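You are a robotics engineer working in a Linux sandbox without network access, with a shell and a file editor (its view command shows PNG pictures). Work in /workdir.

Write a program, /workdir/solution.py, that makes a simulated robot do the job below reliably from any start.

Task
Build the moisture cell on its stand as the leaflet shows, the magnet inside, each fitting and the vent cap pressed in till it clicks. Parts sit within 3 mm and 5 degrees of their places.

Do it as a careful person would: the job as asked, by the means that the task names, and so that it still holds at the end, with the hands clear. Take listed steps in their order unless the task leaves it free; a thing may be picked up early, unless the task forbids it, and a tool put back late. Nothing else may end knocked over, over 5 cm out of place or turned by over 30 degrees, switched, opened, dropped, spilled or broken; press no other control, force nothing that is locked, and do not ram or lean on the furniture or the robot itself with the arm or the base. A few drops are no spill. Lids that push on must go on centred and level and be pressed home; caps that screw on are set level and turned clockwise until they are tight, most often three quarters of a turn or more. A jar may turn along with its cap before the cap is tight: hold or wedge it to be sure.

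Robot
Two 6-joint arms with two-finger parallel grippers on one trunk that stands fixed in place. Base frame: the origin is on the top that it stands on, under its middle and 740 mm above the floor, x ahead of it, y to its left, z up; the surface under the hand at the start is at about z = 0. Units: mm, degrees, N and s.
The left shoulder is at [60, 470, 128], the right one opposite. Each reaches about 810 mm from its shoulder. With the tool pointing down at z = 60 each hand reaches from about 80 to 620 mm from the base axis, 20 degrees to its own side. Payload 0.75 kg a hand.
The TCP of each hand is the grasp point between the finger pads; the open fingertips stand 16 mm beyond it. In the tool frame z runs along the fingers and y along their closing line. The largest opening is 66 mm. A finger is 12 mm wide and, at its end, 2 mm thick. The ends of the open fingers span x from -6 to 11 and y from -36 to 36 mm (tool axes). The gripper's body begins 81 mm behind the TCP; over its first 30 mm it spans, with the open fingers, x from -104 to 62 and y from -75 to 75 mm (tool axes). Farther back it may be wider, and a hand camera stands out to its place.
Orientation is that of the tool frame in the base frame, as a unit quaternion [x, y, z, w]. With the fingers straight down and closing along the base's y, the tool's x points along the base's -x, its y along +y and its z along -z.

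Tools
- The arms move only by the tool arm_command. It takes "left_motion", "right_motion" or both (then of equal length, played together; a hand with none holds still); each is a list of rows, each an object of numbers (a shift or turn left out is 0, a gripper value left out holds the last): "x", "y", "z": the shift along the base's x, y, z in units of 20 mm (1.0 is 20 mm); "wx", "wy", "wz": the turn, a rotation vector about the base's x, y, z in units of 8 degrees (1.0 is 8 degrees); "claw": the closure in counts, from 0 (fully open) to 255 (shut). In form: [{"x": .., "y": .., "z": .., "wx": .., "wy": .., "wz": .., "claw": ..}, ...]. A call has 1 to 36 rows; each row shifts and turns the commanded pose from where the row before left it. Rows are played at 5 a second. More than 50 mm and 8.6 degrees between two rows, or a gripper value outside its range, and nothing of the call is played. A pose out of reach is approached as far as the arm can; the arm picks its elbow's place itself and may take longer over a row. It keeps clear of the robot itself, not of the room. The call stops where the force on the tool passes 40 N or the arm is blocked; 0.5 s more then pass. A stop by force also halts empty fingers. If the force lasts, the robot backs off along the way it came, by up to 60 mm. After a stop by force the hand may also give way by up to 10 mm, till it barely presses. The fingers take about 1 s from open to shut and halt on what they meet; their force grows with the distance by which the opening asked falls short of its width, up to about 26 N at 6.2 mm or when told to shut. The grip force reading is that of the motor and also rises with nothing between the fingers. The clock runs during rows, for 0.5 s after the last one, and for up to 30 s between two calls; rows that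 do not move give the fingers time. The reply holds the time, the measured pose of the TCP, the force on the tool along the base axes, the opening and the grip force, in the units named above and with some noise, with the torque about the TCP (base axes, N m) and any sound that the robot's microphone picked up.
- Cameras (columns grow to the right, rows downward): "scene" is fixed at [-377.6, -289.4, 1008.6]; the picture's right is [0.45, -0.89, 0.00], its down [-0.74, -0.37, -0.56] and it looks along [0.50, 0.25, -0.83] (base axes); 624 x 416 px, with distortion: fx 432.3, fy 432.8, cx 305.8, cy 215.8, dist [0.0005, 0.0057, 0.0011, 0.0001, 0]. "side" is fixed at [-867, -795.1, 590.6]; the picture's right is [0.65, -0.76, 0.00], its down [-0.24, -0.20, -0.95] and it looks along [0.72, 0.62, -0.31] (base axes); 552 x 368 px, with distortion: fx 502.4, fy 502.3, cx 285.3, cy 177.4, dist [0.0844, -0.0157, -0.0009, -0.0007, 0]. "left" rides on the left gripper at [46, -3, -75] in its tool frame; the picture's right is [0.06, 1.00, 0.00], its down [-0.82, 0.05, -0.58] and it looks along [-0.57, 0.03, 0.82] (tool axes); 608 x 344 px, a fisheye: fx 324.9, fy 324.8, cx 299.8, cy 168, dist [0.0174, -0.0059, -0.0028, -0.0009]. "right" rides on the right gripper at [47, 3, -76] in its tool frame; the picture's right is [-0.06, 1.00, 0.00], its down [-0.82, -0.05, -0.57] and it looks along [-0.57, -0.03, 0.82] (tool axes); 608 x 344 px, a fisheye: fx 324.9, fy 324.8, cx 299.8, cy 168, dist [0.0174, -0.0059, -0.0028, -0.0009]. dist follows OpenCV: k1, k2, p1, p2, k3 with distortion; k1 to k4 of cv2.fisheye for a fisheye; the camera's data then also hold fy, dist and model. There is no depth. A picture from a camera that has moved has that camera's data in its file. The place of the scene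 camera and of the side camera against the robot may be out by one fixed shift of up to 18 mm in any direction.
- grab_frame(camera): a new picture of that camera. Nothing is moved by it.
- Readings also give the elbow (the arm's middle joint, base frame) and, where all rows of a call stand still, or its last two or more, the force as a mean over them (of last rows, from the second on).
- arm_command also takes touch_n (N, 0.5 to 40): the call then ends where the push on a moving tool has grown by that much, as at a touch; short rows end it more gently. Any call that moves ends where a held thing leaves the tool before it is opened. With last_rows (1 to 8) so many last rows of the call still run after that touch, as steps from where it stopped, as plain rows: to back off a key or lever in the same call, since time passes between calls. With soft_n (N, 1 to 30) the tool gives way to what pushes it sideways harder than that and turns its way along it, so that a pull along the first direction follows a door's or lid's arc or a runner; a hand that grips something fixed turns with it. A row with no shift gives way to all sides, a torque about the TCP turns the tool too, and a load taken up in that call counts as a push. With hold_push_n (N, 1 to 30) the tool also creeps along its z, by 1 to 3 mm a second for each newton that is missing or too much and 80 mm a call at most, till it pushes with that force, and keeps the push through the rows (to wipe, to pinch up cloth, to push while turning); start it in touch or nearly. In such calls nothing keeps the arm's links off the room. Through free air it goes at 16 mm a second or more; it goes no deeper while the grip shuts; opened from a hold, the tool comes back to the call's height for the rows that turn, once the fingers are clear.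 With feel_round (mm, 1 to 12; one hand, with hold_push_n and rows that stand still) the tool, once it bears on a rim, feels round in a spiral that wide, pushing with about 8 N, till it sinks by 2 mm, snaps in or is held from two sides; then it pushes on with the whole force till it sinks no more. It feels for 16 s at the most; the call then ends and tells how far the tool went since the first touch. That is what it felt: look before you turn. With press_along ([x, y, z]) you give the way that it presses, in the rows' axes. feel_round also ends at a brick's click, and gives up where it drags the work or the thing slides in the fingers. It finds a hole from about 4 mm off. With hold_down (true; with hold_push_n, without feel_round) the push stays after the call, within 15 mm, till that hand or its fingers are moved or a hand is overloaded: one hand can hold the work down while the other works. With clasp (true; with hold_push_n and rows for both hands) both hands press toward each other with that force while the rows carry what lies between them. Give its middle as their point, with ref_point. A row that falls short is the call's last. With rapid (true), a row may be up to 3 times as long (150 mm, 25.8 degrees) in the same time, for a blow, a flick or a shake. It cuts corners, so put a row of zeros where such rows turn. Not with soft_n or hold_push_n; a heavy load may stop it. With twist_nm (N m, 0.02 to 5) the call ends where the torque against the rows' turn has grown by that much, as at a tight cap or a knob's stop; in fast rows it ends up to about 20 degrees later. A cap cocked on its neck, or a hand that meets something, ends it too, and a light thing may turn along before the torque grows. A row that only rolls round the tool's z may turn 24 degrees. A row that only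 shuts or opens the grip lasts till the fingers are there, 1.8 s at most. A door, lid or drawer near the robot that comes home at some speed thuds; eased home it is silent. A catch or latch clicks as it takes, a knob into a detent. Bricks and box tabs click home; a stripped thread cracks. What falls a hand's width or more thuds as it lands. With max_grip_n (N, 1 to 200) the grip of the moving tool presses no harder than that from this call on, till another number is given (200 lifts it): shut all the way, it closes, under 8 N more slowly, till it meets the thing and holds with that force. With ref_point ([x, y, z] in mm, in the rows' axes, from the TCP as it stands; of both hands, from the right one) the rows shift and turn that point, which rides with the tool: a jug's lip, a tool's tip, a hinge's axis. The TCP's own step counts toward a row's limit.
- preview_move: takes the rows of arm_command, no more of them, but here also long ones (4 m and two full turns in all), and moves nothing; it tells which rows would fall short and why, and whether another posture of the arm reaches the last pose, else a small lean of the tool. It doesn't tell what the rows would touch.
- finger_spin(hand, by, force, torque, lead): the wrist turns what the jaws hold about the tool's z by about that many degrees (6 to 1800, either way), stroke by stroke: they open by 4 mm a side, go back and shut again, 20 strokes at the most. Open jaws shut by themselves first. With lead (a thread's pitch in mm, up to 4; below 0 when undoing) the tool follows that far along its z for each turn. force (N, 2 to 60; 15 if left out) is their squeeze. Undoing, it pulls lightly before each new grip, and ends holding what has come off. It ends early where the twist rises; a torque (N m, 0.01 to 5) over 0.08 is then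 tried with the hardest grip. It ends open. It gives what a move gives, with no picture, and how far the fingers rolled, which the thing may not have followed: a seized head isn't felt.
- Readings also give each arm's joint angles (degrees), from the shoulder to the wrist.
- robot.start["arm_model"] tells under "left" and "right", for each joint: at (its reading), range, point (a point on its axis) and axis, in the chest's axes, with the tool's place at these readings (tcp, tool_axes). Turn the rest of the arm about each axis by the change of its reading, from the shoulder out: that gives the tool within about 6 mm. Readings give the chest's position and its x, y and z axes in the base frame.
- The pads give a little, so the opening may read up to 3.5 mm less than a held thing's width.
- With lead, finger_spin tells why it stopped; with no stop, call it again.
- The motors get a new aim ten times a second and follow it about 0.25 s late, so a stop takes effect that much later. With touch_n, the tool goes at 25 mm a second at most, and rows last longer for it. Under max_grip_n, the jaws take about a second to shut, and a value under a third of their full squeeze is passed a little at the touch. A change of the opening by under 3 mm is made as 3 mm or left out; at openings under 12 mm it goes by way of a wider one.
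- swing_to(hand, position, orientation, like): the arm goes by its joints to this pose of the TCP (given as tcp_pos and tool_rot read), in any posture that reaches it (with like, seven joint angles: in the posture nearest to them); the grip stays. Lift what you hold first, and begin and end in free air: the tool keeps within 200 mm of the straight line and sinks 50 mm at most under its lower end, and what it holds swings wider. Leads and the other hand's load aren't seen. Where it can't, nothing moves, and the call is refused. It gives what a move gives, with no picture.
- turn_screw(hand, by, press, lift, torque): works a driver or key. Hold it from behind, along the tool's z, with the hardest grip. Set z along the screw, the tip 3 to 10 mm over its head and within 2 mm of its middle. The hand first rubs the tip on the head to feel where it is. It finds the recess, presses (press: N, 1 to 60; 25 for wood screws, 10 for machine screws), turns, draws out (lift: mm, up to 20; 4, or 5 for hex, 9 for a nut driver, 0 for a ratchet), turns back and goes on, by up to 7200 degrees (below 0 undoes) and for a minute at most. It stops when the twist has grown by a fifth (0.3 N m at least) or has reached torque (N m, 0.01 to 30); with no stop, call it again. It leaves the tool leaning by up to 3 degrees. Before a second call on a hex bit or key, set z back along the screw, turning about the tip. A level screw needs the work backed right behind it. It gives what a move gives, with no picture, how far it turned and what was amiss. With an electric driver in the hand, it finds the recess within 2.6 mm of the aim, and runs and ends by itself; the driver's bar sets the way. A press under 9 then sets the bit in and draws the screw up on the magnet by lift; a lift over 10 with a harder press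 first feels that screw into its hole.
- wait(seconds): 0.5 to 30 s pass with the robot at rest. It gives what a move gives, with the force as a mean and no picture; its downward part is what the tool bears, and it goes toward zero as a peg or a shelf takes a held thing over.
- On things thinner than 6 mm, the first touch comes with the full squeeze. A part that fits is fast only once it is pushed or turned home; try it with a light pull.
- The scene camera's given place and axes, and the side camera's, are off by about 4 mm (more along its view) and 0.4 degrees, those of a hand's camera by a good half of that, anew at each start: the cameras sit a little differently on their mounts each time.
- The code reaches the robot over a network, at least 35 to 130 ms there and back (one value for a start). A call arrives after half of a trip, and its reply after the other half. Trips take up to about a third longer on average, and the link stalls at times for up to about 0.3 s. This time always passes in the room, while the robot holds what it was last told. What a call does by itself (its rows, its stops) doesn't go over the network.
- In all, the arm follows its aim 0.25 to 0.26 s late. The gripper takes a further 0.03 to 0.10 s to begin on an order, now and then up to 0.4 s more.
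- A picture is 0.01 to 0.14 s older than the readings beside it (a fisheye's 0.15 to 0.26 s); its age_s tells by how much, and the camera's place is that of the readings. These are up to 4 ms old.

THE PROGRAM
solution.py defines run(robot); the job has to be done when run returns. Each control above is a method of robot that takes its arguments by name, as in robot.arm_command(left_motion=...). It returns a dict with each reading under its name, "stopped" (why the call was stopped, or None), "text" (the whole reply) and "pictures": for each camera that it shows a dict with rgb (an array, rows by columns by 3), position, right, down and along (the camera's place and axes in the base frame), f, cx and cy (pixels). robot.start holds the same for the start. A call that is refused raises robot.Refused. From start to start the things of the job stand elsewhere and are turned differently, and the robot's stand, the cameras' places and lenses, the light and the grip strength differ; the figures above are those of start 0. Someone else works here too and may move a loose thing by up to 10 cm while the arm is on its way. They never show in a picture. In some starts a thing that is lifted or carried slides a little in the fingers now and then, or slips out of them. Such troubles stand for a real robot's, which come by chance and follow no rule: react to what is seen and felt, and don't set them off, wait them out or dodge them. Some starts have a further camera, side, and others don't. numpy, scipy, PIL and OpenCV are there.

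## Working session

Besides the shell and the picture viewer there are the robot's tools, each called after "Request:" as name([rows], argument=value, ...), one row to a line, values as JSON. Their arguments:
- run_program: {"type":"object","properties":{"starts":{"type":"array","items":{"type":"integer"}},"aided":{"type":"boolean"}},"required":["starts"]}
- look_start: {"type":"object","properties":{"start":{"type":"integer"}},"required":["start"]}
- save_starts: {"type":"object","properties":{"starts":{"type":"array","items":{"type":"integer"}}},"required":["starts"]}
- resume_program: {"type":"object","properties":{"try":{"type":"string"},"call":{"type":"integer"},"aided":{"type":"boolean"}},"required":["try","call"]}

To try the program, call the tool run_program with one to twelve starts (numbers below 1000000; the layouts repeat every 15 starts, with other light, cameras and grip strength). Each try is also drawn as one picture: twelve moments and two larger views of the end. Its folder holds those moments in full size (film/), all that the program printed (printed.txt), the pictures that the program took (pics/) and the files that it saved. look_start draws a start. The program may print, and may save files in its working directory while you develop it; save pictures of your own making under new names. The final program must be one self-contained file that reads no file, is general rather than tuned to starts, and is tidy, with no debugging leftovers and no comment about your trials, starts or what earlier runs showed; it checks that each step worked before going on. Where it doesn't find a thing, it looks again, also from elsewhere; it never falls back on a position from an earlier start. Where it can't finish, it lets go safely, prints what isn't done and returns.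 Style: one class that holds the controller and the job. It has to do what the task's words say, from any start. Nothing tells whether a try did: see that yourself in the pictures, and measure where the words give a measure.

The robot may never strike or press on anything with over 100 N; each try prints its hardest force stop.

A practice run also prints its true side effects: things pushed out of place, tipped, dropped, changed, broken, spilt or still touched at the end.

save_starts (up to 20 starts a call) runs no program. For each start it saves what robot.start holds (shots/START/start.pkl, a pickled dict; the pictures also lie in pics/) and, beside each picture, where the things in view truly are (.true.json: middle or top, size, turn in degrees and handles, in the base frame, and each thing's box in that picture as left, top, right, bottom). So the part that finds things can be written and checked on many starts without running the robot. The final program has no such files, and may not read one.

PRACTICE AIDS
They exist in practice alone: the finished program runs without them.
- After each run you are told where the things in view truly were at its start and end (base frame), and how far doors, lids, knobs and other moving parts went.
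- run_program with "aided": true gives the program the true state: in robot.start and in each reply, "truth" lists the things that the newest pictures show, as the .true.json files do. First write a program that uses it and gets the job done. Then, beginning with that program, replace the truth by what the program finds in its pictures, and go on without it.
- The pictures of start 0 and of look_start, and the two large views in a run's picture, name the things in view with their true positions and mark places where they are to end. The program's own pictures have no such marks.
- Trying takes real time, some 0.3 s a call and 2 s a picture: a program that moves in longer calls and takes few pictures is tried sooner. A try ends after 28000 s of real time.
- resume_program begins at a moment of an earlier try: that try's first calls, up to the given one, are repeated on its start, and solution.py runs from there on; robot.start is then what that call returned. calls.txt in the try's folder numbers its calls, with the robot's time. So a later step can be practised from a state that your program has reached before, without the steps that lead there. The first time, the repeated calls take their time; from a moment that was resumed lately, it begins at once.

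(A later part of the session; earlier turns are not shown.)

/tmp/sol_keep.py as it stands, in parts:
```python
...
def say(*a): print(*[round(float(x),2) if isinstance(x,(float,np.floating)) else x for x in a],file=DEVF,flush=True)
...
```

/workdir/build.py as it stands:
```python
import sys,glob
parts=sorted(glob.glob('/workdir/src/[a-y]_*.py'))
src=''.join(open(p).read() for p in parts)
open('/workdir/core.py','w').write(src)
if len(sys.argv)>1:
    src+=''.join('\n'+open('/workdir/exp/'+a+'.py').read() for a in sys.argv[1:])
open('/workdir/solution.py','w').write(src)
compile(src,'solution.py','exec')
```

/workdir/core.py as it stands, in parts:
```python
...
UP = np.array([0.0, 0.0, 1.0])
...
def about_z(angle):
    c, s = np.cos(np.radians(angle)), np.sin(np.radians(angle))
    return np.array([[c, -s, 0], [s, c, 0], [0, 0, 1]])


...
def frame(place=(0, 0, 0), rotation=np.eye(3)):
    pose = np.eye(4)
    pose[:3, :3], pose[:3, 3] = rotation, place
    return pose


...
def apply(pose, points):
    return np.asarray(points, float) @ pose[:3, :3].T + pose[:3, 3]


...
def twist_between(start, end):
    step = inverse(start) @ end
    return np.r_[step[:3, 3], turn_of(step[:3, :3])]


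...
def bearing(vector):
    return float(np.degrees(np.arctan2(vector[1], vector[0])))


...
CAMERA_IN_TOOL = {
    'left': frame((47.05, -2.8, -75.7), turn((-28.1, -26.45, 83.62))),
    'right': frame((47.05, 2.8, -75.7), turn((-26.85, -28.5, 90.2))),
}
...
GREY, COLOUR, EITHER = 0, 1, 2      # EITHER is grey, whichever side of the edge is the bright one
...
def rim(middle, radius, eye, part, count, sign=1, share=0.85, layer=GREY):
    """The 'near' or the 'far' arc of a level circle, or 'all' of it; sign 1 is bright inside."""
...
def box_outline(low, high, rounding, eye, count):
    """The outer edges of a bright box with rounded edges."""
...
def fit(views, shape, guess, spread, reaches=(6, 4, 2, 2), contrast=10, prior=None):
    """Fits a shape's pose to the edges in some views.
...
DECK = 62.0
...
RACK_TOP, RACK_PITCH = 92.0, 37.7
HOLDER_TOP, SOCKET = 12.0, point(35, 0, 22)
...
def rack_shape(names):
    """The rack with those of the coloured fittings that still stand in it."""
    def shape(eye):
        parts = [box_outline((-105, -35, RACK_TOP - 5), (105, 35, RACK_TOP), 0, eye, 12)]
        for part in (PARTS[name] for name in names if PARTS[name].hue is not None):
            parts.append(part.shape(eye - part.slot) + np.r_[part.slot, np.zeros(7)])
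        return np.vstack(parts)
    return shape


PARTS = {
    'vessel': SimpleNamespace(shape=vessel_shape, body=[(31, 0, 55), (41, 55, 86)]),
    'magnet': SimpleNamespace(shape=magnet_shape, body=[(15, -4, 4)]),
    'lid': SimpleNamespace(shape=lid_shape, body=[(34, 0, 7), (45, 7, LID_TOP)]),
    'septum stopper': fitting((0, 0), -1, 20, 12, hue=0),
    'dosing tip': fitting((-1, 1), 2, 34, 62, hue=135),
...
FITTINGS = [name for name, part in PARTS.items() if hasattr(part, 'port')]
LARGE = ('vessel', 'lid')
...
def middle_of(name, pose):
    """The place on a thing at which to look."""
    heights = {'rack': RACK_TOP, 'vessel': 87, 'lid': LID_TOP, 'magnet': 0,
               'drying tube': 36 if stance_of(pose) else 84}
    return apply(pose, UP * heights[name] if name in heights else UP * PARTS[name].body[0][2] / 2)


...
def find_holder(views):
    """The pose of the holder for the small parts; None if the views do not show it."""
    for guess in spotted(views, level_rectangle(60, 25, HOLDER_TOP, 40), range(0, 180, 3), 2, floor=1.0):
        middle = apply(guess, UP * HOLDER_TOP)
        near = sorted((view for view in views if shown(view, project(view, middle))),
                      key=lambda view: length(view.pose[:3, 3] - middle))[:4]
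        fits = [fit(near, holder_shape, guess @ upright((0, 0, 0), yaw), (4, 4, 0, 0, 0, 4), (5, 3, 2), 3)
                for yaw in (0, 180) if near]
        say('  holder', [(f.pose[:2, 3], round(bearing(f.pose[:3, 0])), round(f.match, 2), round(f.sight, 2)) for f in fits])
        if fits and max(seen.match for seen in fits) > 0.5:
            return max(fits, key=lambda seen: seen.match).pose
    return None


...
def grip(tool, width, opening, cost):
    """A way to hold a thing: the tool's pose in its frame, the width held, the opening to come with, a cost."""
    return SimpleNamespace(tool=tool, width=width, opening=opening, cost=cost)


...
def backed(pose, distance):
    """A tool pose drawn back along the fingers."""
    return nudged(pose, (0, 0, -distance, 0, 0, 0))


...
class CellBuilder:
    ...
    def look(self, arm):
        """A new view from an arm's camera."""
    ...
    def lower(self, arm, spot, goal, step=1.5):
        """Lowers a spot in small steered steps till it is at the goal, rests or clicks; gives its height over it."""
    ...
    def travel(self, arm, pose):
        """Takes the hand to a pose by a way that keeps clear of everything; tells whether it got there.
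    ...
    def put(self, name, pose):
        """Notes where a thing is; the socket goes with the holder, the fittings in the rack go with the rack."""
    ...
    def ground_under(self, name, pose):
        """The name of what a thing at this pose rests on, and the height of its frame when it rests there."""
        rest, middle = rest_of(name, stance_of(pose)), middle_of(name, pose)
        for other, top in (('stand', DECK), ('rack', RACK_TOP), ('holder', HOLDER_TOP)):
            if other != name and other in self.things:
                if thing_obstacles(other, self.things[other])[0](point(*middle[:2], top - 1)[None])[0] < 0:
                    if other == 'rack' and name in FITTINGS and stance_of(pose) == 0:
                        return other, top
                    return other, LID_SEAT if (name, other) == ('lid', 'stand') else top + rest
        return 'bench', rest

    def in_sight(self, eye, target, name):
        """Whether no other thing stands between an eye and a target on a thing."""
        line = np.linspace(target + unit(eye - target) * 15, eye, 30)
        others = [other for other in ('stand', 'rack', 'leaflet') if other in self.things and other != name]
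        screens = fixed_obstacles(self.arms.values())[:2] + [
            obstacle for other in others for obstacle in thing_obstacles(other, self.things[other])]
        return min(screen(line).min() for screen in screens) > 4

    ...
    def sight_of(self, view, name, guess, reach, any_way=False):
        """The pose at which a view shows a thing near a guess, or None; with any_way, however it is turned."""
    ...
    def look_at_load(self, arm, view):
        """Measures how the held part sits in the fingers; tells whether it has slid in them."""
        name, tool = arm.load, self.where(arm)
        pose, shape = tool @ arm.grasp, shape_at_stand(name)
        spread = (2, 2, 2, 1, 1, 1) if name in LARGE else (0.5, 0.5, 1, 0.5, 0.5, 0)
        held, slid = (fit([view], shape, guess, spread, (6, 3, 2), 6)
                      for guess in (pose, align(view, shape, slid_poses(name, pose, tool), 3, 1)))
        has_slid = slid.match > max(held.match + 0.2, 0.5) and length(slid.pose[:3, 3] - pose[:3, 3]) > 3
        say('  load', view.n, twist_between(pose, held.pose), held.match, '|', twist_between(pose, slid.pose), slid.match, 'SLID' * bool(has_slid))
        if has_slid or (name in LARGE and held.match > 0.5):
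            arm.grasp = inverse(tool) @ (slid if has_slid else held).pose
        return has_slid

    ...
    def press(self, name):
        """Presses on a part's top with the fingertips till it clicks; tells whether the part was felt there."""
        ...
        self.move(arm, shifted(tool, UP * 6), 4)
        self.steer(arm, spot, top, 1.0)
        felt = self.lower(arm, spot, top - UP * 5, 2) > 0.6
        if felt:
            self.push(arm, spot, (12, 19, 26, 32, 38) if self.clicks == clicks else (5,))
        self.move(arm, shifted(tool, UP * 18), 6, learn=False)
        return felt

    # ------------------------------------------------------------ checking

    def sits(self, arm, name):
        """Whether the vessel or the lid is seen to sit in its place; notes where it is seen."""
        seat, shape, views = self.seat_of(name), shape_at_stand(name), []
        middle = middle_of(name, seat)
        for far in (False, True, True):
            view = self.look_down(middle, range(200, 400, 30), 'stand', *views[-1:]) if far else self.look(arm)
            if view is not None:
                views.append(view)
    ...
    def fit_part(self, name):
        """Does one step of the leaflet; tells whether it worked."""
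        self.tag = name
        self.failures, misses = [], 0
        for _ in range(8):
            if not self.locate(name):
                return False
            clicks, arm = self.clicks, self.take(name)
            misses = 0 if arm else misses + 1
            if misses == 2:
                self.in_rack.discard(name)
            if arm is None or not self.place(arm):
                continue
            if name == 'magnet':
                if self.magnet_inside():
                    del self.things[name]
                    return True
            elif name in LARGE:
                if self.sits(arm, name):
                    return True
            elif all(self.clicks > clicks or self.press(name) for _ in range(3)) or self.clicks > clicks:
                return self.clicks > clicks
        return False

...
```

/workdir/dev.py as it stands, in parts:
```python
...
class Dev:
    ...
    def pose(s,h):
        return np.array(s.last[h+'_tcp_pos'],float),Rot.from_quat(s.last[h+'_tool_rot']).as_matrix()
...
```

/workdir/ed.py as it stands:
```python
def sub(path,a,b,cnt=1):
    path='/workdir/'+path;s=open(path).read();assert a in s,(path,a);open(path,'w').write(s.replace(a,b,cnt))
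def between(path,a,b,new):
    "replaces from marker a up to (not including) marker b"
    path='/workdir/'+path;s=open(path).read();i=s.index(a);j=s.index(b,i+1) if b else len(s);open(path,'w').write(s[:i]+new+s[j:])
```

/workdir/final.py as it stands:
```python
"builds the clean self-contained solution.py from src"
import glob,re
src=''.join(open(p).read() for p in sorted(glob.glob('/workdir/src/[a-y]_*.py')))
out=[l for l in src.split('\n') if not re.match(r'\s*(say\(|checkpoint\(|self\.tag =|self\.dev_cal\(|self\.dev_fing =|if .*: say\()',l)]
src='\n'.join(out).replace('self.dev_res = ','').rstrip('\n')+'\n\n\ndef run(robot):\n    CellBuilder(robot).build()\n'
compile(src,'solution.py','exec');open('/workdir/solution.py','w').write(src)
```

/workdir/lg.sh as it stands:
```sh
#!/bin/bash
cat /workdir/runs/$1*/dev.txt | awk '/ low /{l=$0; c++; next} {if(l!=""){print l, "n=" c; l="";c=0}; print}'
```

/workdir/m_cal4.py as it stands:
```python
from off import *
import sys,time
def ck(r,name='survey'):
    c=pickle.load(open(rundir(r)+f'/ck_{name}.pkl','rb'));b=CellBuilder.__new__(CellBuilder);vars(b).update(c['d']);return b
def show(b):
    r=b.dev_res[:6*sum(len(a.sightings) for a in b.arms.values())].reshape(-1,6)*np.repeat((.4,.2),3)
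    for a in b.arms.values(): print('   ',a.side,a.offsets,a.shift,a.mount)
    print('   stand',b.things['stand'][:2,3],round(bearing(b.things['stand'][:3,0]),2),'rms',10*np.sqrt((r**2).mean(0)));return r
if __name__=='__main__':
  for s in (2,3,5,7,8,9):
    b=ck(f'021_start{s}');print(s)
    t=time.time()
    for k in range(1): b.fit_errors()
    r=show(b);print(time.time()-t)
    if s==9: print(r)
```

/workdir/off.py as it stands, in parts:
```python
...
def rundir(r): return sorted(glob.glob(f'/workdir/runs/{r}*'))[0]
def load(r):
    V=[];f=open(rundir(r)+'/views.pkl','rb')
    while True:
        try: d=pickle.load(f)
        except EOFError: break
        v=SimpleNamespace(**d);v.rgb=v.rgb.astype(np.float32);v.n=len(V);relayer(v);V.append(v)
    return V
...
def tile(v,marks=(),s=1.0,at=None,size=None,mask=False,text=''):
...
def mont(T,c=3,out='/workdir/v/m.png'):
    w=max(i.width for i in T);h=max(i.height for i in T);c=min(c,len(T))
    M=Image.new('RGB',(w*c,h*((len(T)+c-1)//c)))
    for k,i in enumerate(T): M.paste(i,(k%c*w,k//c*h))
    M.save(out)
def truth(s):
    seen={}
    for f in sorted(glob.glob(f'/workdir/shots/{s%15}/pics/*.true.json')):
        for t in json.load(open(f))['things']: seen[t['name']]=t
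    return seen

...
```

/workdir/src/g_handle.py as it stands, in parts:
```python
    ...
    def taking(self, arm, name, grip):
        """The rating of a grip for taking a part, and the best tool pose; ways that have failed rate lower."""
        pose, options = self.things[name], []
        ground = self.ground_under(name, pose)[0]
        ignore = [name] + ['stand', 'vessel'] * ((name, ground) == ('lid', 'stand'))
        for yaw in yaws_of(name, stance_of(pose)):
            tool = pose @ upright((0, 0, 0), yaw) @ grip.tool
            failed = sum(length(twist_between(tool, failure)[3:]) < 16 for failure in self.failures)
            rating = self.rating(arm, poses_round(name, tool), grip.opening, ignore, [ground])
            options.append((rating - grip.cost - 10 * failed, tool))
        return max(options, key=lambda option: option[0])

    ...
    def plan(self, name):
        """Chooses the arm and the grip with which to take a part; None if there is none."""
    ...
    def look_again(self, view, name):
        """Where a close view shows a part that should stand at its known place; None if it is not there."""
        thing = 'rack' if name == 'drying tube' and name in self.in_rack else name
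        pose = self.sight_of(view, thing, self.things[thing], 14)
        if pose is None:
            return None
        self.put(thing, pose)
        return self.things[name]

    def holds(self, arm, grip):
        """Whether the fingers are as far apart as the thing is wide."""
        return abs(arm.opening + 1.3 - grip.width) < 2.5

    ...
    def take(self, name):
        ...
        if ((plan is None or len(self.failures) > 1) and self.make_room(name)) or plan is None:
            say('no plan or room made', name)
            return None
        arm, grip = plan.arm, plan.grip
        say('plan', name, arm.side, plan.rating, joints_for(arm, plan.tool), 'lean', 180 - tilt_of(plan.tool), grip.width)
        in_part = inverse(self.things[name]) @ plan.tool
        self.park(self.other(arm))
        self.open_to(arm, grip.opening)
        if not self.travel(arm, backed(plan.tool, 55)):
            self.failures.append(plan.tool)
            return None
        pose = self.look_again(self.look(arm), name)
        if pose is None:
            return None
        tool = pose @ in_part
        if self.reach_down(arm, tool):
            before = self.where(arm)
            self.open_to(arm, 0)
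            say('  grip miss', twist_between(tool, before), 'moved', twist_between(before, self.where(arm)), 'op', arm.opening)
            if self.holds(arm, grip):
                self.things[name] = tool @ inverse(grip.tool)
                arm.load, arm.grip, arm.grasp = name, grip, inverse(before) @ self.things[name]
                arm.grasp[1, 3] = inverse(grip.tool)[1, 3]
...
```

View /workdir/v/m.png

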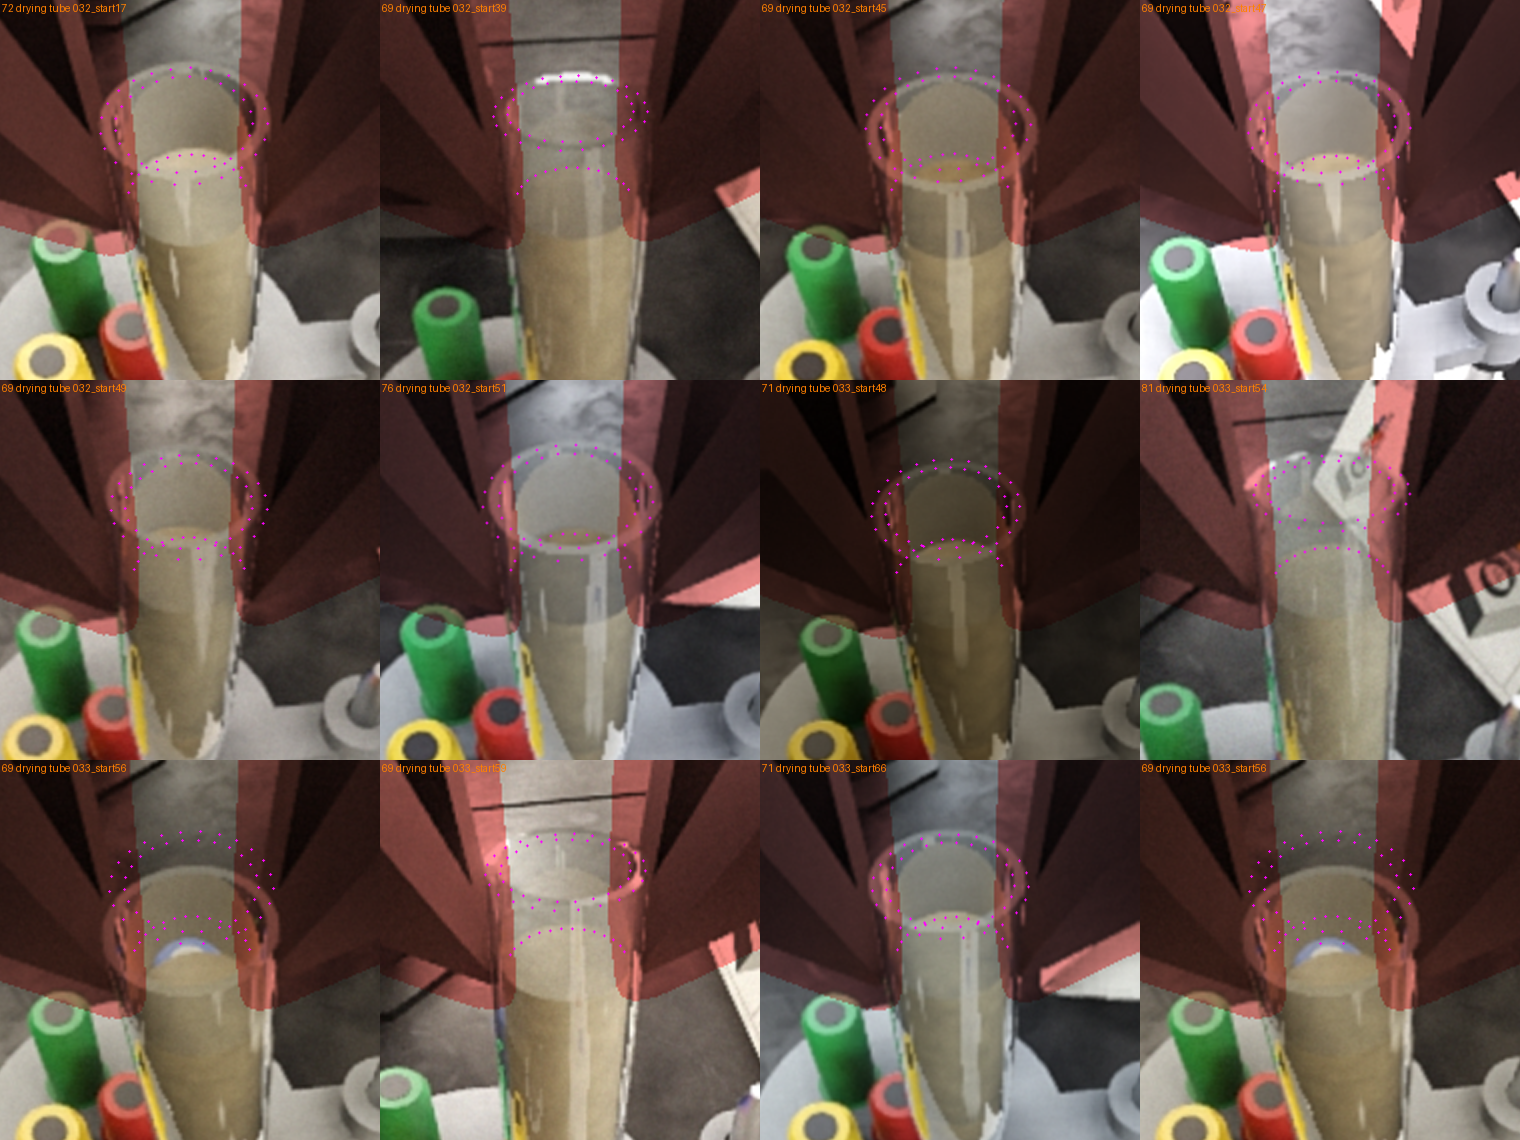

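```bash
cd /workdir; cat > /tmp/a.py <<'E'
from off import *
import re,os
K=pickle.load(open('/tmp/tubeviews.pkl','rb'))
def rack2(names):
    def shape(eye):
        parts=[rack_shape(names)(eye)]+[rim(PARTS[n].slot,6.3,eye,'far',6,-1,.7) for n in FITTINGS if n not in names]
        return np.vstack(parts)
    return shape
def tube2(eye): return np.vstack([rim(UP*84,11,eye,'all',24),rim(UP*84,9,eye,'far',12,-1),rim(UP*68,9,eye,'far',10,1,.7,COLOUR)])
for v in K:
    P=v.things['drying tube'];R=v.things['rack'];S=frame(PARTS['drying tube'].slot)
    a=fit([v],rack2(['drying tube']),R,(1.2,1.2,0,0,0,.7),(4,3,2))
    b=fit([v],tube2,P,(1.2,1.2,0,0,0,0),(4,3,2))
    tool=v.tool;h=about_z(bearing(tool[:3,1])).T
    print(v.run,'rack',(h@((a.pose@S)[:3,3]-P[:3,3]))[:2],round(a.match,2),round(a.sight,2),'tube',(h@(b.pose[:3,3]-P[:3,3]))[:2],round(b.match,2))
    t=open(rundir(v.run)+'/dev.txt').read();V=load(v.run)
    o=[]
    for w in V[v.n-2:v.n]:
        o+=[round(fit([w],s(['drying tube']),R,(6,6,0,0,0,6)).match,2) for s in (rack_shape,rack2)]
    print('      far',o)
E
PYTHONPATH=.:$PYTHONPATH python3 /tmp/a.py
```

```text
032_start17 rack [ 0.4  0.3] 0.87 0.54 tube [-0.1 -0.1] 0.65
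      far [np.float64(0.86), np.float64(0.88), np.float64(1.0), np.float64(0.89)]
032_start28 rack [-0.2 -0.0] 0.83 0.38 tube [-0.5 -0.1] 0.67
      far [np.float64(0.94), np.float64(0.82), np.float64(0.87), np.float64(0.93)]
032_start39 rack [-0.1  0.5] 0.88 0.52 tube [-0.4  0.1] 0.74
      far [np.float64(0.8), np.float64(0.8), np.float64(0.93), np.float64(0.86)]
032_start44 rack [-0.2 -0.3] 0.82 0.42 tube [-0.8 -0.7] 0.3
      far [np.float64(1.0), np.float64(0.92), np.float64(0.75), np.float64(0.8)]
032_start45 rack [-0.3  0.0] 0.77 0.23 tube [-0.4  0.2] 0.59
      far [np.float64(1.0), np.float64(0.88), np.float64(0.67), np.float64(0.73)]
032_start46 rack [-0.2  0.3] 0.85 0.43 tube [ 0.1  0.3] 0.15
      far [np.float64(1.0), np.float64(0.93), np.float64(0.75), np.float64(0.73)]
032_start47 rack [-0.0  0.4] 0.75 0.55 tube [-0.1 -0.3] 0.67
      far [np.float64(0.65), np.float64(0.68), np.float64(1.0), np.float64(0.67)]
032_start48 rack [ 0.2 -0.7] 0.93 0.43 tube [ 0.3 -0.5] 0.59
      far [np.float64(1.0), np.float64(0.89), np.float64(0.83), np.float64(0.85)]
032_start49 rack [-0.4 -1.0] 0.97 0.4 tube [-0.6 -0.8] 0.63
      far [np.float64(0.78), np.float64(0.82), np.float64(0.98), np.float64(0.89)]
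032_start50 rack [ 0.5 -0.3] 0.83 0.48 tube [-0.0 -0.2] 0.33
      far [np.float64(1.0), np.float64(0.89), np.float64(0.84), np.float64(0.9)]
032_start51 rack [ 1.0  0.2] 0.9 0.52 tube [ 0.4 -0.0] 0.67
      far [np.float64(0.7), np.float64(0.8), np.float64(1.0), np.float64(0.93)]
032_start52 rack [ 0.5 -0.5] 0.71 0.43 tube [ 0.1 -0.8] 0.26
      far [np.float64(1.0), np.float64(0.98), np.float64(0.65), np.float64(0.71)]
033_start48 rack [ 0.4 -0.5] 0.91 0.45 tube [ 0.4 -0.1] 0.43
      far [np.float64(1.0), np.float64(0.94), np.float64(0.85), np.float64(0.85)]
033_start52 rack [-0.1 -0.5] 0.7 0.42 tube [-0.4 -0.3] 0.35
      far [np.float64(1.0), np.float64(0.93), np.float64(0.6), np.float64(0.65)]
033_start54 rack [-0.3  0.5] 0.94 0.52 tube [-0.7  0.1] 0.72
      far [np.float64(0.78), np.float64(0.81), np.float64(0.79), np.float64(0.81)]
033_start55 rack [ 1.5 -0.5] 0.75 0.42 tube [ 1.4 -1.3] 0.24
      far [np.float64(1.0), np.float64(0.88), np.float64(0.68), np.float64(0.68)]
033_start56 rack [ 0.7  0.5] 0.78 0.24 tube [ 1.0 -0.2] 0.65
      far [np.float64(1.0), np.float64(0.82), np.float64(0.56), np.float64(0.74)]
033_start58 rack [-1.4 -0.8] 0.93 0.44 tube [-1.4 -0.6] 0.65
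      far [np.float64(0.83), np.float64(0.69), np.float64(0.7), np.float64(0.75)]
033_start59 rack [-0.1 -0.5] 0.77 0.41 tube [-0.7 -0.5] 0.43
      far [np.float64(1.0), np.float64(0.91), np.float64(0.71), np.float64(0.82)]
033_start64 rack [-0.8 -1.3] 0.92 0.42 tube [-1.3 -1.3] 0.7
      far [np.float64(0.77), np.float64(0.8), np.float64(0.83), np.float64(0.84)]
033_start66 rack [ 0.6  1.5] 0.92 0.69 tube [ 0.3  1.4] 0.72
      far [np.float64(0.83), np.float64(0.88), np.float64(0.83), np.float64(0.78)]
```

```bash
cd /workdir; ./lg.sh 033_start65 | grep -n 'holder\|confirm\|checkpoint' | cut -c1-220 | head -24; python3 - <<'E'
from m_cal4 import *
for n in ('survey','vessel','magnet','lid'):
    b=ck('033_start65',n);print(n,{k:(v[:3,3].round().tolist(),round(bearing(v[:3,0]))) for k,v in b.things.items() if k in('holder','rack','magnet','vent cap')})
for k,t in truth(65).items(): print(k,t['centre'],t.get('yaw'))
E
./lg.sh 033_start64 | sed -n '/checkpoint vessel/,/checkpoint magnet/p' | cut -c1-200
```

```text
3:  holder [(array([  62.6, -127.7]), 91, np.float64(0.76), np.float64(0.91)), (array([  62.6, -127.6]), -89, np.float64(0.53), np.float64(0.84))]
9:== checkpoint survey 57 t 147.7 real 368.14
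12:  confirm vessel [ 22.7 296.0  -0.4] 0 0 1.0 over -0.45
22:== checkpoint vessel 93 t 215.8 real 455.76
26:  holder [(array([ 219.2, -178.4]), 61, np.float64(0.3), np.float64(1.0)), (array([ 219.2, -178.4]), -119, np.float64(0.3), np.float64(1.0))]
27:  holder [(array([271.6, -89.5]), 61, np.float64(0.55), np.float64(0.41)), (array([271.6, -89.6]), -119, np.float64(0.35), np.float64(0.69))]
28:  confirm magnet [ 168.0 -327.7    7.1] 131 0 1.0 over 3.15
39:== checkpoint magnet 135 t 308.0 real 542.92
42:  confirm lid [ 250.3  282.4    2.4] 48 0 0.9 over 2.38
55:== checkpoint lid 192 t 395.1 real 639.82
58:  confirm rack [ 234.1 -128.3    1.6] -119 0 0.89 over -10.4
62:  confirm rack [ 234.0 -128.3    0.9] -119 0 0.84 over -11.11
81:  confirm rack [ 234.2 -127.9    0.9] -119 0 0.84 over -11.1
97:  confirm rack [ 234.2 -128.0    1.1] -119 0 0.81 over -10.95
101:  confirm rack [ 234.1 -128.2    1.7] -119 0 0.86 over -10.33
survey {'holder': ([63.0, -128.0, -0.0], 91), 'rack': ([233.0, -129.0, 1.0], -119), 'magnet': ([35.0, -240.0, 16.0], 179), 'vent cap': ([39.0, -225.0, 12.0], 98)}
vessel {'holder': ([63.0, -128.0, -0.0], 91), 'rack': ([233.0, -129.0, 1.0], -119), 'magnet': ([35.0, -240.0, 16.0], 179), 'vent cap': ([39.0, -225.0, 12.0], 98)}
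magnet {'holder': ([272.0, -90.0, 0.0], 61), 'rack': ([233.0, -129.0, 1.0], -119), 'vent cap': ([39.0, -225.0, 12.0], 98)}
lid {'holder': ([272.0, -90.0, 0.0], 61), 'rack': ([233.0, -129.0, 1.0], -119), 'vent cap': ([39.0, -225.0, 12.0], 98)}
titration vessel [21.0, 297.0, 43.0] -169.0
cell lid [258.0, 297.0, 14.0] -42.0
stirring magnet [163.0, -325.0, 4.0] 131.0
septum stopper [249.0, -94.0, 96.0] 61.0
dosing tip [194.0, -193.0, 78.0] 61.0
drain tip [231.0, -126.0, 72.0] 61.0
platinum electrode [268.0, -61.0, 85.0] 61.0
drying tube [213.0, -160.0, 128.0] 61.0
vent cap [37.0, -228.0, 12.0] 179.0
leaflet [500.0, 303.0, 133.0] -92.0
bottle cap [725.0, 607.0, 227.0] -93.0
reagent bottle [725.0, 607.0, 154.0] -93.0
fitting holder [231.0, -126.0, 46.0] -119.0
== checkpoint vessel 162 t 289.1 real 564.34
  sight magnet [ 0.6  0.8  0.0] 0 match 1.0 sight 1.0 view 37 [1.0, 1.0]
  sight magnet [-0.5 -0.9  0.0] 0 match 1.0 sight 1.0 view 38 [1.0]
  holder [(array([   1.7, -196.0]), 64, np.float64(0.93), np.float64(0.66)), (array([   1.8, -196.0]), -116, np.float64(0.57), np.float64(0.78))]
  confirm magnet [ 130.1 -215.7    7.9] 143 0 1.0 over 3.94
plan magnet right 29.13 [ 67.2  -5.4 141.7  16.0  39.1 -70.7] lean 12.0 8
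  sight magnet [ 0.8 -0.2  0.0] 0 match 1.0 sight 1.0 view 39 [1.0]
       low [ -2.6   0.3 -10.3] [ 0.3  0.2  2.3] n=6
  grip miss [ 0.1  0.2  1.0  0.2 -0.1 -0.2] moved [ 0.4  0.5  0.5 -0.2  0.2  0.0] op 7.1
  placing 12.45 14.0
      T 182 magnet true-believed [-3.3  0.2 -1.0] tilt 1 bel 0.54
       low [10.8  6.5 -7.4] [ 0.4  0.1  2.8] n=7
  magnet inside 41 [-1.0 -5.3 -1.1 -1.1  1.1 78.9] 0.63 1.0
== checkpoint magnet 199 t 354.9 real 631.08
```

```bash
cd /workdir; python3 - <<'E'
import glob,re,os
import numpy as np
for d in sorted(glob.glob('runs/03[23]_start*')):
    o=[]
    for l in open(d+'/dev.txt'):
        if l.startswith('  holder'):
            m=re.findall(r'array\(\[(.*?),(.*?)\]\), (-?\d+), np.float64\((.*?)\), np.float64\((.*?)\)',l)
            if m:
                b=max(m,key=lambda x:float(x[3]))
                if float(b[3])>.45:o.append(f'({float(b[0]):.0f},{float(b[1]):.0f}) {b[3]}/{b[4]}')
    print(os.path.basename(d),' '.join(o))
E
cat > /tmp/a.py <<'E'
from off import *
V=load('033_start64');S=V[41].things['stand']
T=[tile(V[n],s=3,at=S[:3,3]+UP*90,size=170) for n in (40,41)]
T+=[tile(v,s=2,at=S[:3,3]+UP*90,size=255) for v in V[42:] if v.load=='lid'][:1]
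mont(T,3)
E
PYTHONPATH=.:$PYTHONPATH python3 /tmp/a.py; grep -n 'magnet' runs/033_start64/dev.txt | tail -5; ls runs/033_start64
```

```text
032_start17 (28,-260) 0.61/0.93 (28,-260) 0.85/0.94 (28,-257) 0.75/0.82
032_start28 (70,-189) 0.75/0.82
032_start39 (58,-127) 0.87/0.83 (57,-128) 0.83/0.44 (56,-127) 0.93/0.72
032_start44 (61,-127) 0.82/0.91
032_start45 (61,-226) 0.72/0.92 (61,-226) 0.89/0.48
032_start46 (51,-226) 0.68/0.87 (50,-227) 0.82/0.51
032_start47 (29,-260) 0.62/0.93 (28,-259) 0.85/0.97
032_start48 (59,-226) 0.84/0.97
032_start49 (0,-197) 0.55/0.86 (1,-196) 0.78/0.64 (2,-197) 0.67/0.82
032_start50 (63,-127) 0.71/0.91 (64,-127) 0.94/1.0
032_start51 (79,-282) 0.82/0.95 (79,-281) 0.83/0.91 (62,-271) 0.97/0.96
032_start52 (65,-125) 0.68/0.91 (64,-124) 0.91/0.82 (65,-124) 0.9/1.0 (65,-124) 0.86/1.0
033_start48 (60,-226) 0.83/0.97
033_start52 (65,-125) 0.75/0.98 (65,-125) 0.91/0.82
033_start53 (62,-124) 0.84/0.91
033_start54 (59,-127) 0.8/0.84 (57,-128) 0.9/0.74 (58,-127) 0.85/0.84
033_start55 (60,-126) 0.67/0.88
033_start56 (67,-223) 0.59/0.93 (385,91) 0.56/0.45
033_start57 (57,-124) 0.72/0.84 (58,-122) 0.83/0.44
033_start58 (70,-189) 0.78/0.87 (69,-189) 0.83/0.95 (70,-191) 0.75/0.4
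033_start59 (60,-127) 0.83/0.91 (194,61) 0.49/0.51
033_start64 (1,-197) 0.64/0.88 (2,-196) 0.93/0.66 (2,-196) 0.91/0.78
033_start65 (63,-128) 0.76/0.91 (272,-90) 0.55/0.41
033_start66 (78,-282) 0.81/0.87 (79,-281) 0.74/0.91 (59,-271) 0.8/0.96
90:plan magnet right 29.13 [ 67.2  -5.4 141.7  16.0  39.1 -70.7] lean 12.0 8
91:  sight magnet [ 0.8 -0.2  0.0] 0 match 1.0 sight 1.0 view 39 [1.0]
100:      T 182 magnet true-believed [-3.3  0.2 -1.0] tilt 1 bel 0.54
108:  magnet inside 41 [-1.0 -5.3 -1.1 -1.1  1.1 78.9] 0.63 1.0
109:== checkpoint magnet 199 t 354.9 real 631.08
calls.txt
ck_dosing tip.pkl
ck_drain tip.pkl
ck_drying tube.pkl
ck_lid.pkl
ck_magnet.pkl
ck_platinum electrode.pkl
ck_septum stopper.pkl
ck_survey.pkl
ck_vent cap.pkl
ck_vessel.pkl
dev.txt
film
film.png
pics
plays.pkl
printed.txt
solution.py
texts.txt
views.pkl
```

View /workdir/v/m.png

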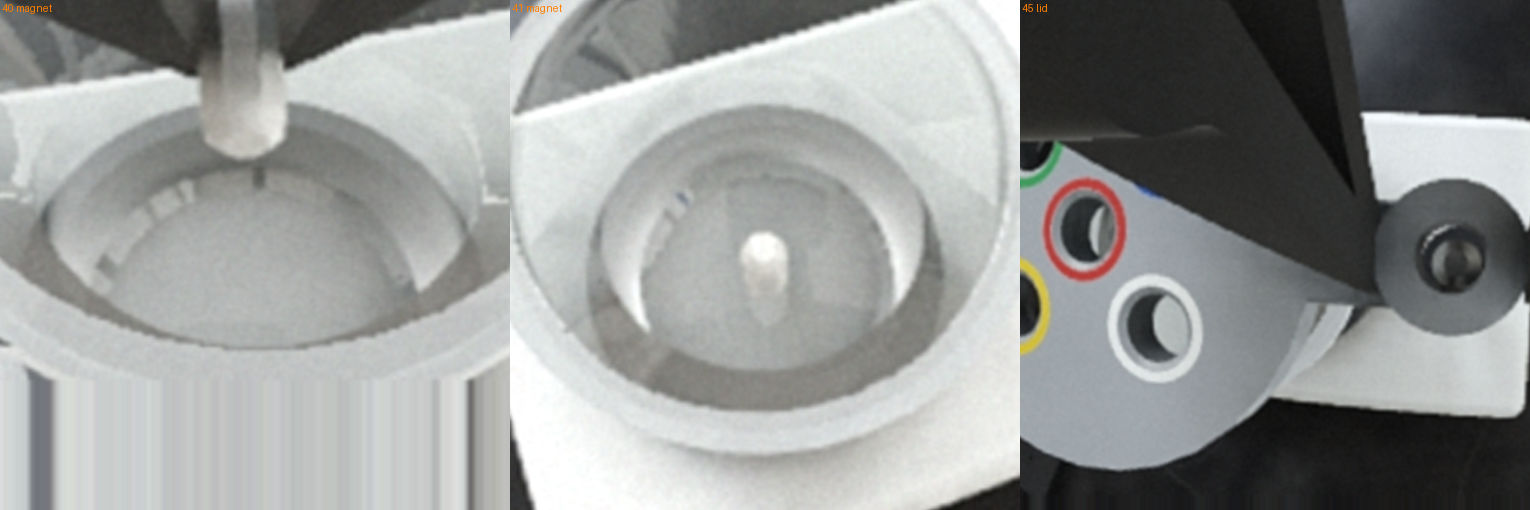

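```bash
cd /workdir; python3 - <<'E'
from ed import *
C,F,G,H=('src/'+n+'.py' for n in('c_things','f_find','g_handle','h_place'))
sub(C,'''    """The rack with those of the coloured fittings that still stand in it."""
    def shape(eye):
        parts = [box_outline((-105, -35, RACK_TOP - 5), (105, 35, RACK_TOP), 0, eye, 12)]
''','''    """The rack with its empty holes and those of the coloured fittings that still stand in it."""
    def shape(eye):
        parts = [box_outline((-105, -35, RACK_TOP - 5), (105, 35, RACK_TOP), 0, eye, 12)]
        parts += [rim(PARTS[name].slot, 6.3, eye, 'far', 6, -1, 0.7) for name in FITTINGS if name not in names]
''')
sub(C,'''        if fits and max(seen.match for seen in fits) > 0.5:
            return max(fits, key=lambda seen: seen.match).pose
''','''        best = max(fits, key=lambda seen: seen.match, default=None)
        if best and best.match > max(0.5, 1.2 - best.sight):
            return best.pose
''')
sub(F,'''        for other, top in (('stand', DECK), ('rack', RACK_TOP), ('holder', HOLDER_TOP)):
            if other != name and other in self.things:
''','''        tops = [('stand', DECK), ('rack', RACK_TOP), ('holder', HOLDER_TOP)]
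        for other, top in tops[:0 if name == 'rack' else 1 if name in LARGE else 3]:
            if other != name and other in self.things:
''')
sub(F,'''        others = [other for other in ('stand', 'rack', 'leaflet') if other in self.things and other != name]
''','''        others = [other for other in ['stand', 'rack', 'leaflet'] + FITTINGS * (name in FITTINGS)
                  if other in self.things and other != name]
''')
sub(G,'''        """The rating of a grip for taking a part, and the best tool pose; ways that have failed rate lower."""
''','''        """The rating of a grip for taking a part, and the best tool pose.

        Ways that have failed, or on which another thing hides a fitting from the camera, rate lower.
        """
''')
sub(G,'''            options.append((rating - grip.cost - 10 * failed, tool))
''','''            eye = apply(backed(tool, 55), CAMERA_IN_TOOL[arm.side][:3, 3])
            hidden = name in FITTINGS and rating > -np.inf and not self.in_sight(eye, middle_of(name, pose), name)
            options.append((rating - grip.cost - 10 * failed - 20 * hidden, tool))
''')
between(G,'''        thing = 'rack' if name == 'drying tube' and name in self.in_rack else name
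''','''    def holds(''','''        if name != 'drying tube' or name not in self.in_rack:
            pose = self.sight_of(view, name, self.things[name], 14)
        else:       # the rack shows better than the glass
            seen = fit([view], rack_shape(self.in_rack), self.things['rack'], (1.2, 1.2, 0, 0, 0, 0.7), (4, 3, 2))
            say('  close rack', view.n, twist_between(self.things['rack'], seen.pose), seen.match, seen.sight)
            pose = seen.pose @ frame(PARTS[name].slot) if seen.match > 0.5 else None
        if pose is not None:
            self.put(name, pose)
        return pose

''')
sub(G,'''        if not self.travel(arm, backed(plan.tool, 55)):
            self.failures.append(plan.tool)
            return None
        pose = self.look_again(self.look(arm), name)
        if pose is None:
            return None
''','''        pose = self.look_again(self.look(arm), name) if self.travel(arm, backed(plan.tool, 55)) else None
        if pose is None:
            self.failures.append(plan.tool)
            return None
''')
sub(H,"slid.match > max(held.match + 0.2, 0.5)","slid.match > max(held.match + 0.2, 0.5 if name in LARGE else 0.65)")
sub(H,'''            elif all(self.clicks > clicks or self.press(name) for _ in range(3)) or self.clicks > clicks:
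                return self.clicks > clicks
''','''            elif self.click_in(name, clicks):
                return True
''')
sub(H,'''    # ------------------------------------------------------------ checking
''','''    def click_in(self, name, clicks):
        """Presses a part home till the count of clicks has grown; tells whether it has."""
        for _ in range(3):
            if self.clicks > clicks or not self.press(name):
                break
        return self.clicks > clicks

    # ------------------------------------------------------------ checking
''')
E
cat ed.py; sed -n '/def look_again/,/def holds/p' src/g_handle.py; grep -n "ground_under(" src/*.py; cat m_plan.py
```

```text
def sub(path,a,b,cnt=1):
    path='/workdir/'+path;s=open(path).read();assert a in s,(path,a);open(path,'w').write(s.replace(a,b,cnt))
def between(path,a,b,new):
    "replaces from marker a up to (not including) marker b"
    path='/workdir/'+path;s=open(path).read();i=s.index(a);j=s.index(b,i+1) if b else len(s);open(path,'w').write(s[:i]+new+s[j:])
    def look_again(self, view, name):
        """Where a close view shows a part that should stand at its known place; None if it is not there."""
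        if name != 'drying tube' or name not in self.in_rack:
            pose = self.sight_of(view, name, self.things[name], 14)
        else:       # the rack shows better than the glass
            seen = fit([view], rack_shape(self.in_rack), self.things['rack'], (1.2, 1.2, 0, 0, 0, 0.7), (4, 3, 2))
            say('  close rack', view.n, twist_between(self.things['rack'], seen.pose), seen.match, seen.sight)
            pose = seen.pose @ frame(PARTS[name].slot) if seen.match > 0.5 else None
        if pose is not None:
            self.put(name, pose)
        return pose

    def holds(self, arm, grip):
src/f_find.py:13:    def ground_under(self, name, pose):
src/f_find.py:63:                floating = guess[2, 3] > self.ground_under(name, guess)[1] + 20
src/f_find.py:108:        over = seen.pose[2, 3] - self.ground_under(name, seen.pose)[1]
src/g_handle.py:26:        ground = self.ground_under(name, pose)[0]
src/h_place.py:77:            seated = self.ground_under(name, home)[0] in ('rack', 'stand') and not stance_of(home)
src/h_place.py:92:        below = shifted(levelled(held), UP * (self.ground_under(name, held)[1] - held[2, 3]))
from fake import *
from off import truth
import time,core
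core.say=lambda *a:None
HOLD={5:(61,-126,91),11:(66,-225,91),13:(71,-188,101)}
def setup(s):
    b=CellBuilder(Fake(s));tr=truth(s);c=lambda n:np.array(tr[n]['centre'])*[1,1,0]
    b.things['stand']=upright((155,{4:-100}.get(s,100 if s in(5,7,8,9,10,12,14) else 0),0))
    b.put('rack',upright(c('fitting holder'),tr['fitting holder']['yaw']))
    b.put('holder',upright((*HOLD[s][:2],0),HOLD[s][2]) if s in HOLD else upright(c('small parts holder'),tr['small parts holder']['yaw']+180))
    y=tr['leaflet']['yaw']+90;b.put('leaflet',upright(c('leaflet')-96*about_z(y)[:,0],y))
    b.put('vessel',upright(c('titration vessel')))
    y=tr['cell lid']['yaw']+90;b.put('lid',upright(c('cell lid')-17.5*about_z(y)[:,0],y))
    b.put('magnet',upright(tr['stirring magnet']['centre'],tr['stirring magnet']['yaw']))
    b.put('vent cap',upright(c('vent cap')+UP*8.5))
    return b
if __name__=='__main__':
  for s in map(int,sys.argv[1:]):
    b=setup(s);o=[];t=time.time()
    for n in PARTS:
        p=b.plan(n)
        o.append(f"{n[:4]}:"+('NONE' if p is None else f"{p.arm.side[0]} {p.rating:.0f} l{np.degrees(np.arcsin(-p.grip.tool[2,0])):.0f}"+(f" w{p.grip.width} c{p.grip.cost:.0f} h{b.placing(p.arm,n,p.grip.tool,p.grip.width)[1][2,3]:.0f}" if n=='magnet' else '')))
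        if p and b.placing(p.arm,n,p.grip.tool,p.grip.width)[0]<=REGRIP:
            a=p.arm;a.load,a.grip,a.grasp=n,p.grip,inverse(p.grip.tool);t1=time.time();P=b.free_place(a);a.load=None;b.things[n]=P;p=b.plan(n)
            o.append(f"REGRIP {P[:2,3]} {bearing(P[:3,0]):.0f} {time.time()-t1:.0f}s -> {p.rating:.0f}")
        b.things[n]=b.seat_of(n)
        if n=='magnet': del b.things[n]
        if n in b.in_rack: b.in_rack.remove(n)
    print(s,' | '.join(o),'%.0fs'%(time.time()-t),flush=True)
```

```bash
cd /workdir; python3 build.py >/dev/null; nproc; (for g in "0 1 2 3" "4 5 6 7" "8 9 10 11" "12 13 14"; do python3 m_plan.py $g & done; wait) 2>&1 | sort -n | cut -c1-260; python3 final.py; python3 lint.py solution.py; wc solution.py
```

```text
2
0 vess:l 60 l0 | magn:r 38 l0 w8 c0 h7 | lid:l 58 l0 | sept:r 51 l0 | dosi:r 49 l15 | drai:r 48 l15 | plat:r 54 l15 | dryi:r 61 l15 | vent:r 53 l15 47s
1 vess:l 61 l0 | magn:r 38 l0 w8 c0 h7 | lid:l 58 l0 | sept:r 51 l0 | dosi:r 50 l15 | drai:r 48 l15 | plat:r 54 l15 | dryi:r 61 l15 | vent:r 53 l15 43s
2 vess:l 60 l0 | magn:r 18 l0 w8 c0 h7 | lid:l 59 l0 | sept:r 52 l0 | dosi:r 48 l15 | drai:r 48 l15 | plat:r 54 l15 | dryi:r 61 l15 | vent:r 54 l15 80s
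3 vess:l 60 l0 | magn:r 30 l0 w8 c0 h7 | lid:l 58 l0 | sept:r 51 l0 | dosi:r 46 l15 | drai:r 48 l15 | plat:r 54 l15 | dryi:r 61 l15 | vent:r 53 l15 32s
4 vess:r 61 l0 | magn:r 29 l12 w8 c7 h14 | lid:l 53 l26 | sept:r 51 l0 | dosi:r 47 l15 | drai:r 48 l15 | plat:r 55 l15 | dryi:r 61 l15 | vent:r 45 l28 58s
5 vess:l 61 l0 | magn:r 21 l24 w8 c9 h21 | lid:l 61 l0 | sept:l 44 l15 | dosi:r 44 l38 | drai:r 44 l28 | plat:l 53 l28 | dryi:r 59 l28 | vent:r 51 l28 43s
6 vess:l 61 l0 | magn:NONE | lid:l 59 l0 | sept:r 52 l0 | dosi:r 49 l15 | drai:r 48 l15 | plat:r 54 l15 | dryi:r 61 l15 | vent:r 55 l15 39s
7 vess:l 61 l0 | magn:r 26 l24 w8 c5 h21 | lid:l 60 l0 | sept:l 48 l15 | dosi:r 44 l38 | drai:r 44 l28 | plat:l 55 l15 | dryi:l 59 l28 | vent:r 51 l28 50s
8 vess:l 61 l0 | magn:l 35 l0 w8 c0 h7 | lid:l 51 l0 | sept:r 42 l15 | dosi:r 45 l38 | drai:r 44 l28 | plat:l 51 l38 | dryi:r 59 l28 | vent:l 52 l15 46s
9 vess:l 61 l0 | magn:l 35 l12 w8 c2 h14 | lid:l 60 l0 | sept:r 43 l15 | dosi:r 43 l38 | drai:r 44 l28 | plat:l 51 l38 | dryi:r 59 l28 | vent:r 51 l28 40s
10 vess:l 61 l0 | magn:r 26 l24 w8 c5 h21 | lid:l 26 l26 | sept:l 48 l15 | dosi:r 44 l38 | drai:r 44 l28 | plat:l 55 l15 | dryi:r 59 l28 | vent:l 55 l15 45s
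11 vess:l 61 l0 | magn:r 25 l0 w8 c0 h7 | lid:l 54 l0 | sept:r 51 l0 | dosi:r 49 l15 | drai:r 48 l15 | plat:r 54 l15 | dryi:r 61 l15 | vent:r 38 l28 52s
12 vess:l 61 l0 | magn:r 25 l24 w8 c5 h21 | lid:l 61 l0 | sept:r 43 l15 | dosi:r 43 l38 | drai:r 44 l28 | plat:l 51 l38 | dryi:r 59 l28 | vent:r 51 l28 48s
13 vess:l 60 l0 | magn:r 9 l12 w30 c9 h21 | REGRIP [ 150.0 -150.0] -90 84s -> 36 | lid:l 59 l0 | sept:r 51 l0 | dosi:r 49 l15 | drai:r 48 l15 | plat:r 54 l15 | dryi:r 61 l15 | vent:r 25 l48 142s
14 vess:l 61 l0 | magn:l 27 l24 w8 c5 h21 | lid:l 61 l0 | sept:l 48 l15 | dosi:r 44 l38 | drai:r 44 l28 | plat:l 55 l15 | dryi:r 59 l28 | vent:l 44 l48 27s
 1981 12710 98176 solution.py
```

```bash
cd /workdir; python3 build.py dev full; tail -22 solution.py
```

```text
_play=CellBuilder.play
def play(self,arm,*a,**k):
    r=_play(self,arm,*a,**k);p=self.reply
    pickle.dump(dict(n=self.robot.n,side=arm.side,tag=getattr(self,'tag',''),aim=backward(arm,arm.aim),q=arm.joints,read=arm.read,F=p.get(arm.side+'_mean force',p[arm.side+'_ft_force']),M=p[arm.side+'_wrist_torque'],ok=r),open('plays.pkl','ab'));return r
CellBuilder.play=play
def inhand(b,a,spread=(2,2,2,3,3,3),reaches=(14,8,4,2)):
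    v=b.look(a);P=b.where(a)@a.grasp;f=fit([v],PARTS[a.load].shape,P,spread,reaches)
    say('  inhand',v.n,pose_str(P),'->',pose_str(f.pose),f.match,f.sight);a.grasp=inverse(b.where(a))@f.pose;return v
def hover(b,a,name,yaws=range(0,360,10)):
    g=SimpleNamespace(**vars(a.grip));g.tool=inverse(a.grasp)
    r,tool=b.best_tool(a,name,b.seat_of(name),g,yaws,True);seat=tool@a.grasp
    say('hover',name,r,joints_for(a,tool),b.travel(a,shifted(tool,UP*b.rise_of(name))))
    return seat

_rebase=CellBuilder.rebase
def rebase(self,arm):
    old=arm.aim;_rebase(self,arm);say('   rebase',self.robot.n,arm.side,arm.aim[:3,3]-old[:3,3],'q2',arm.joints[2])
CellBuilder.rebase=rebase

def run(robot):
    b=CellBuilder(Counted(robot));b.robot.b=b;b.build()
```

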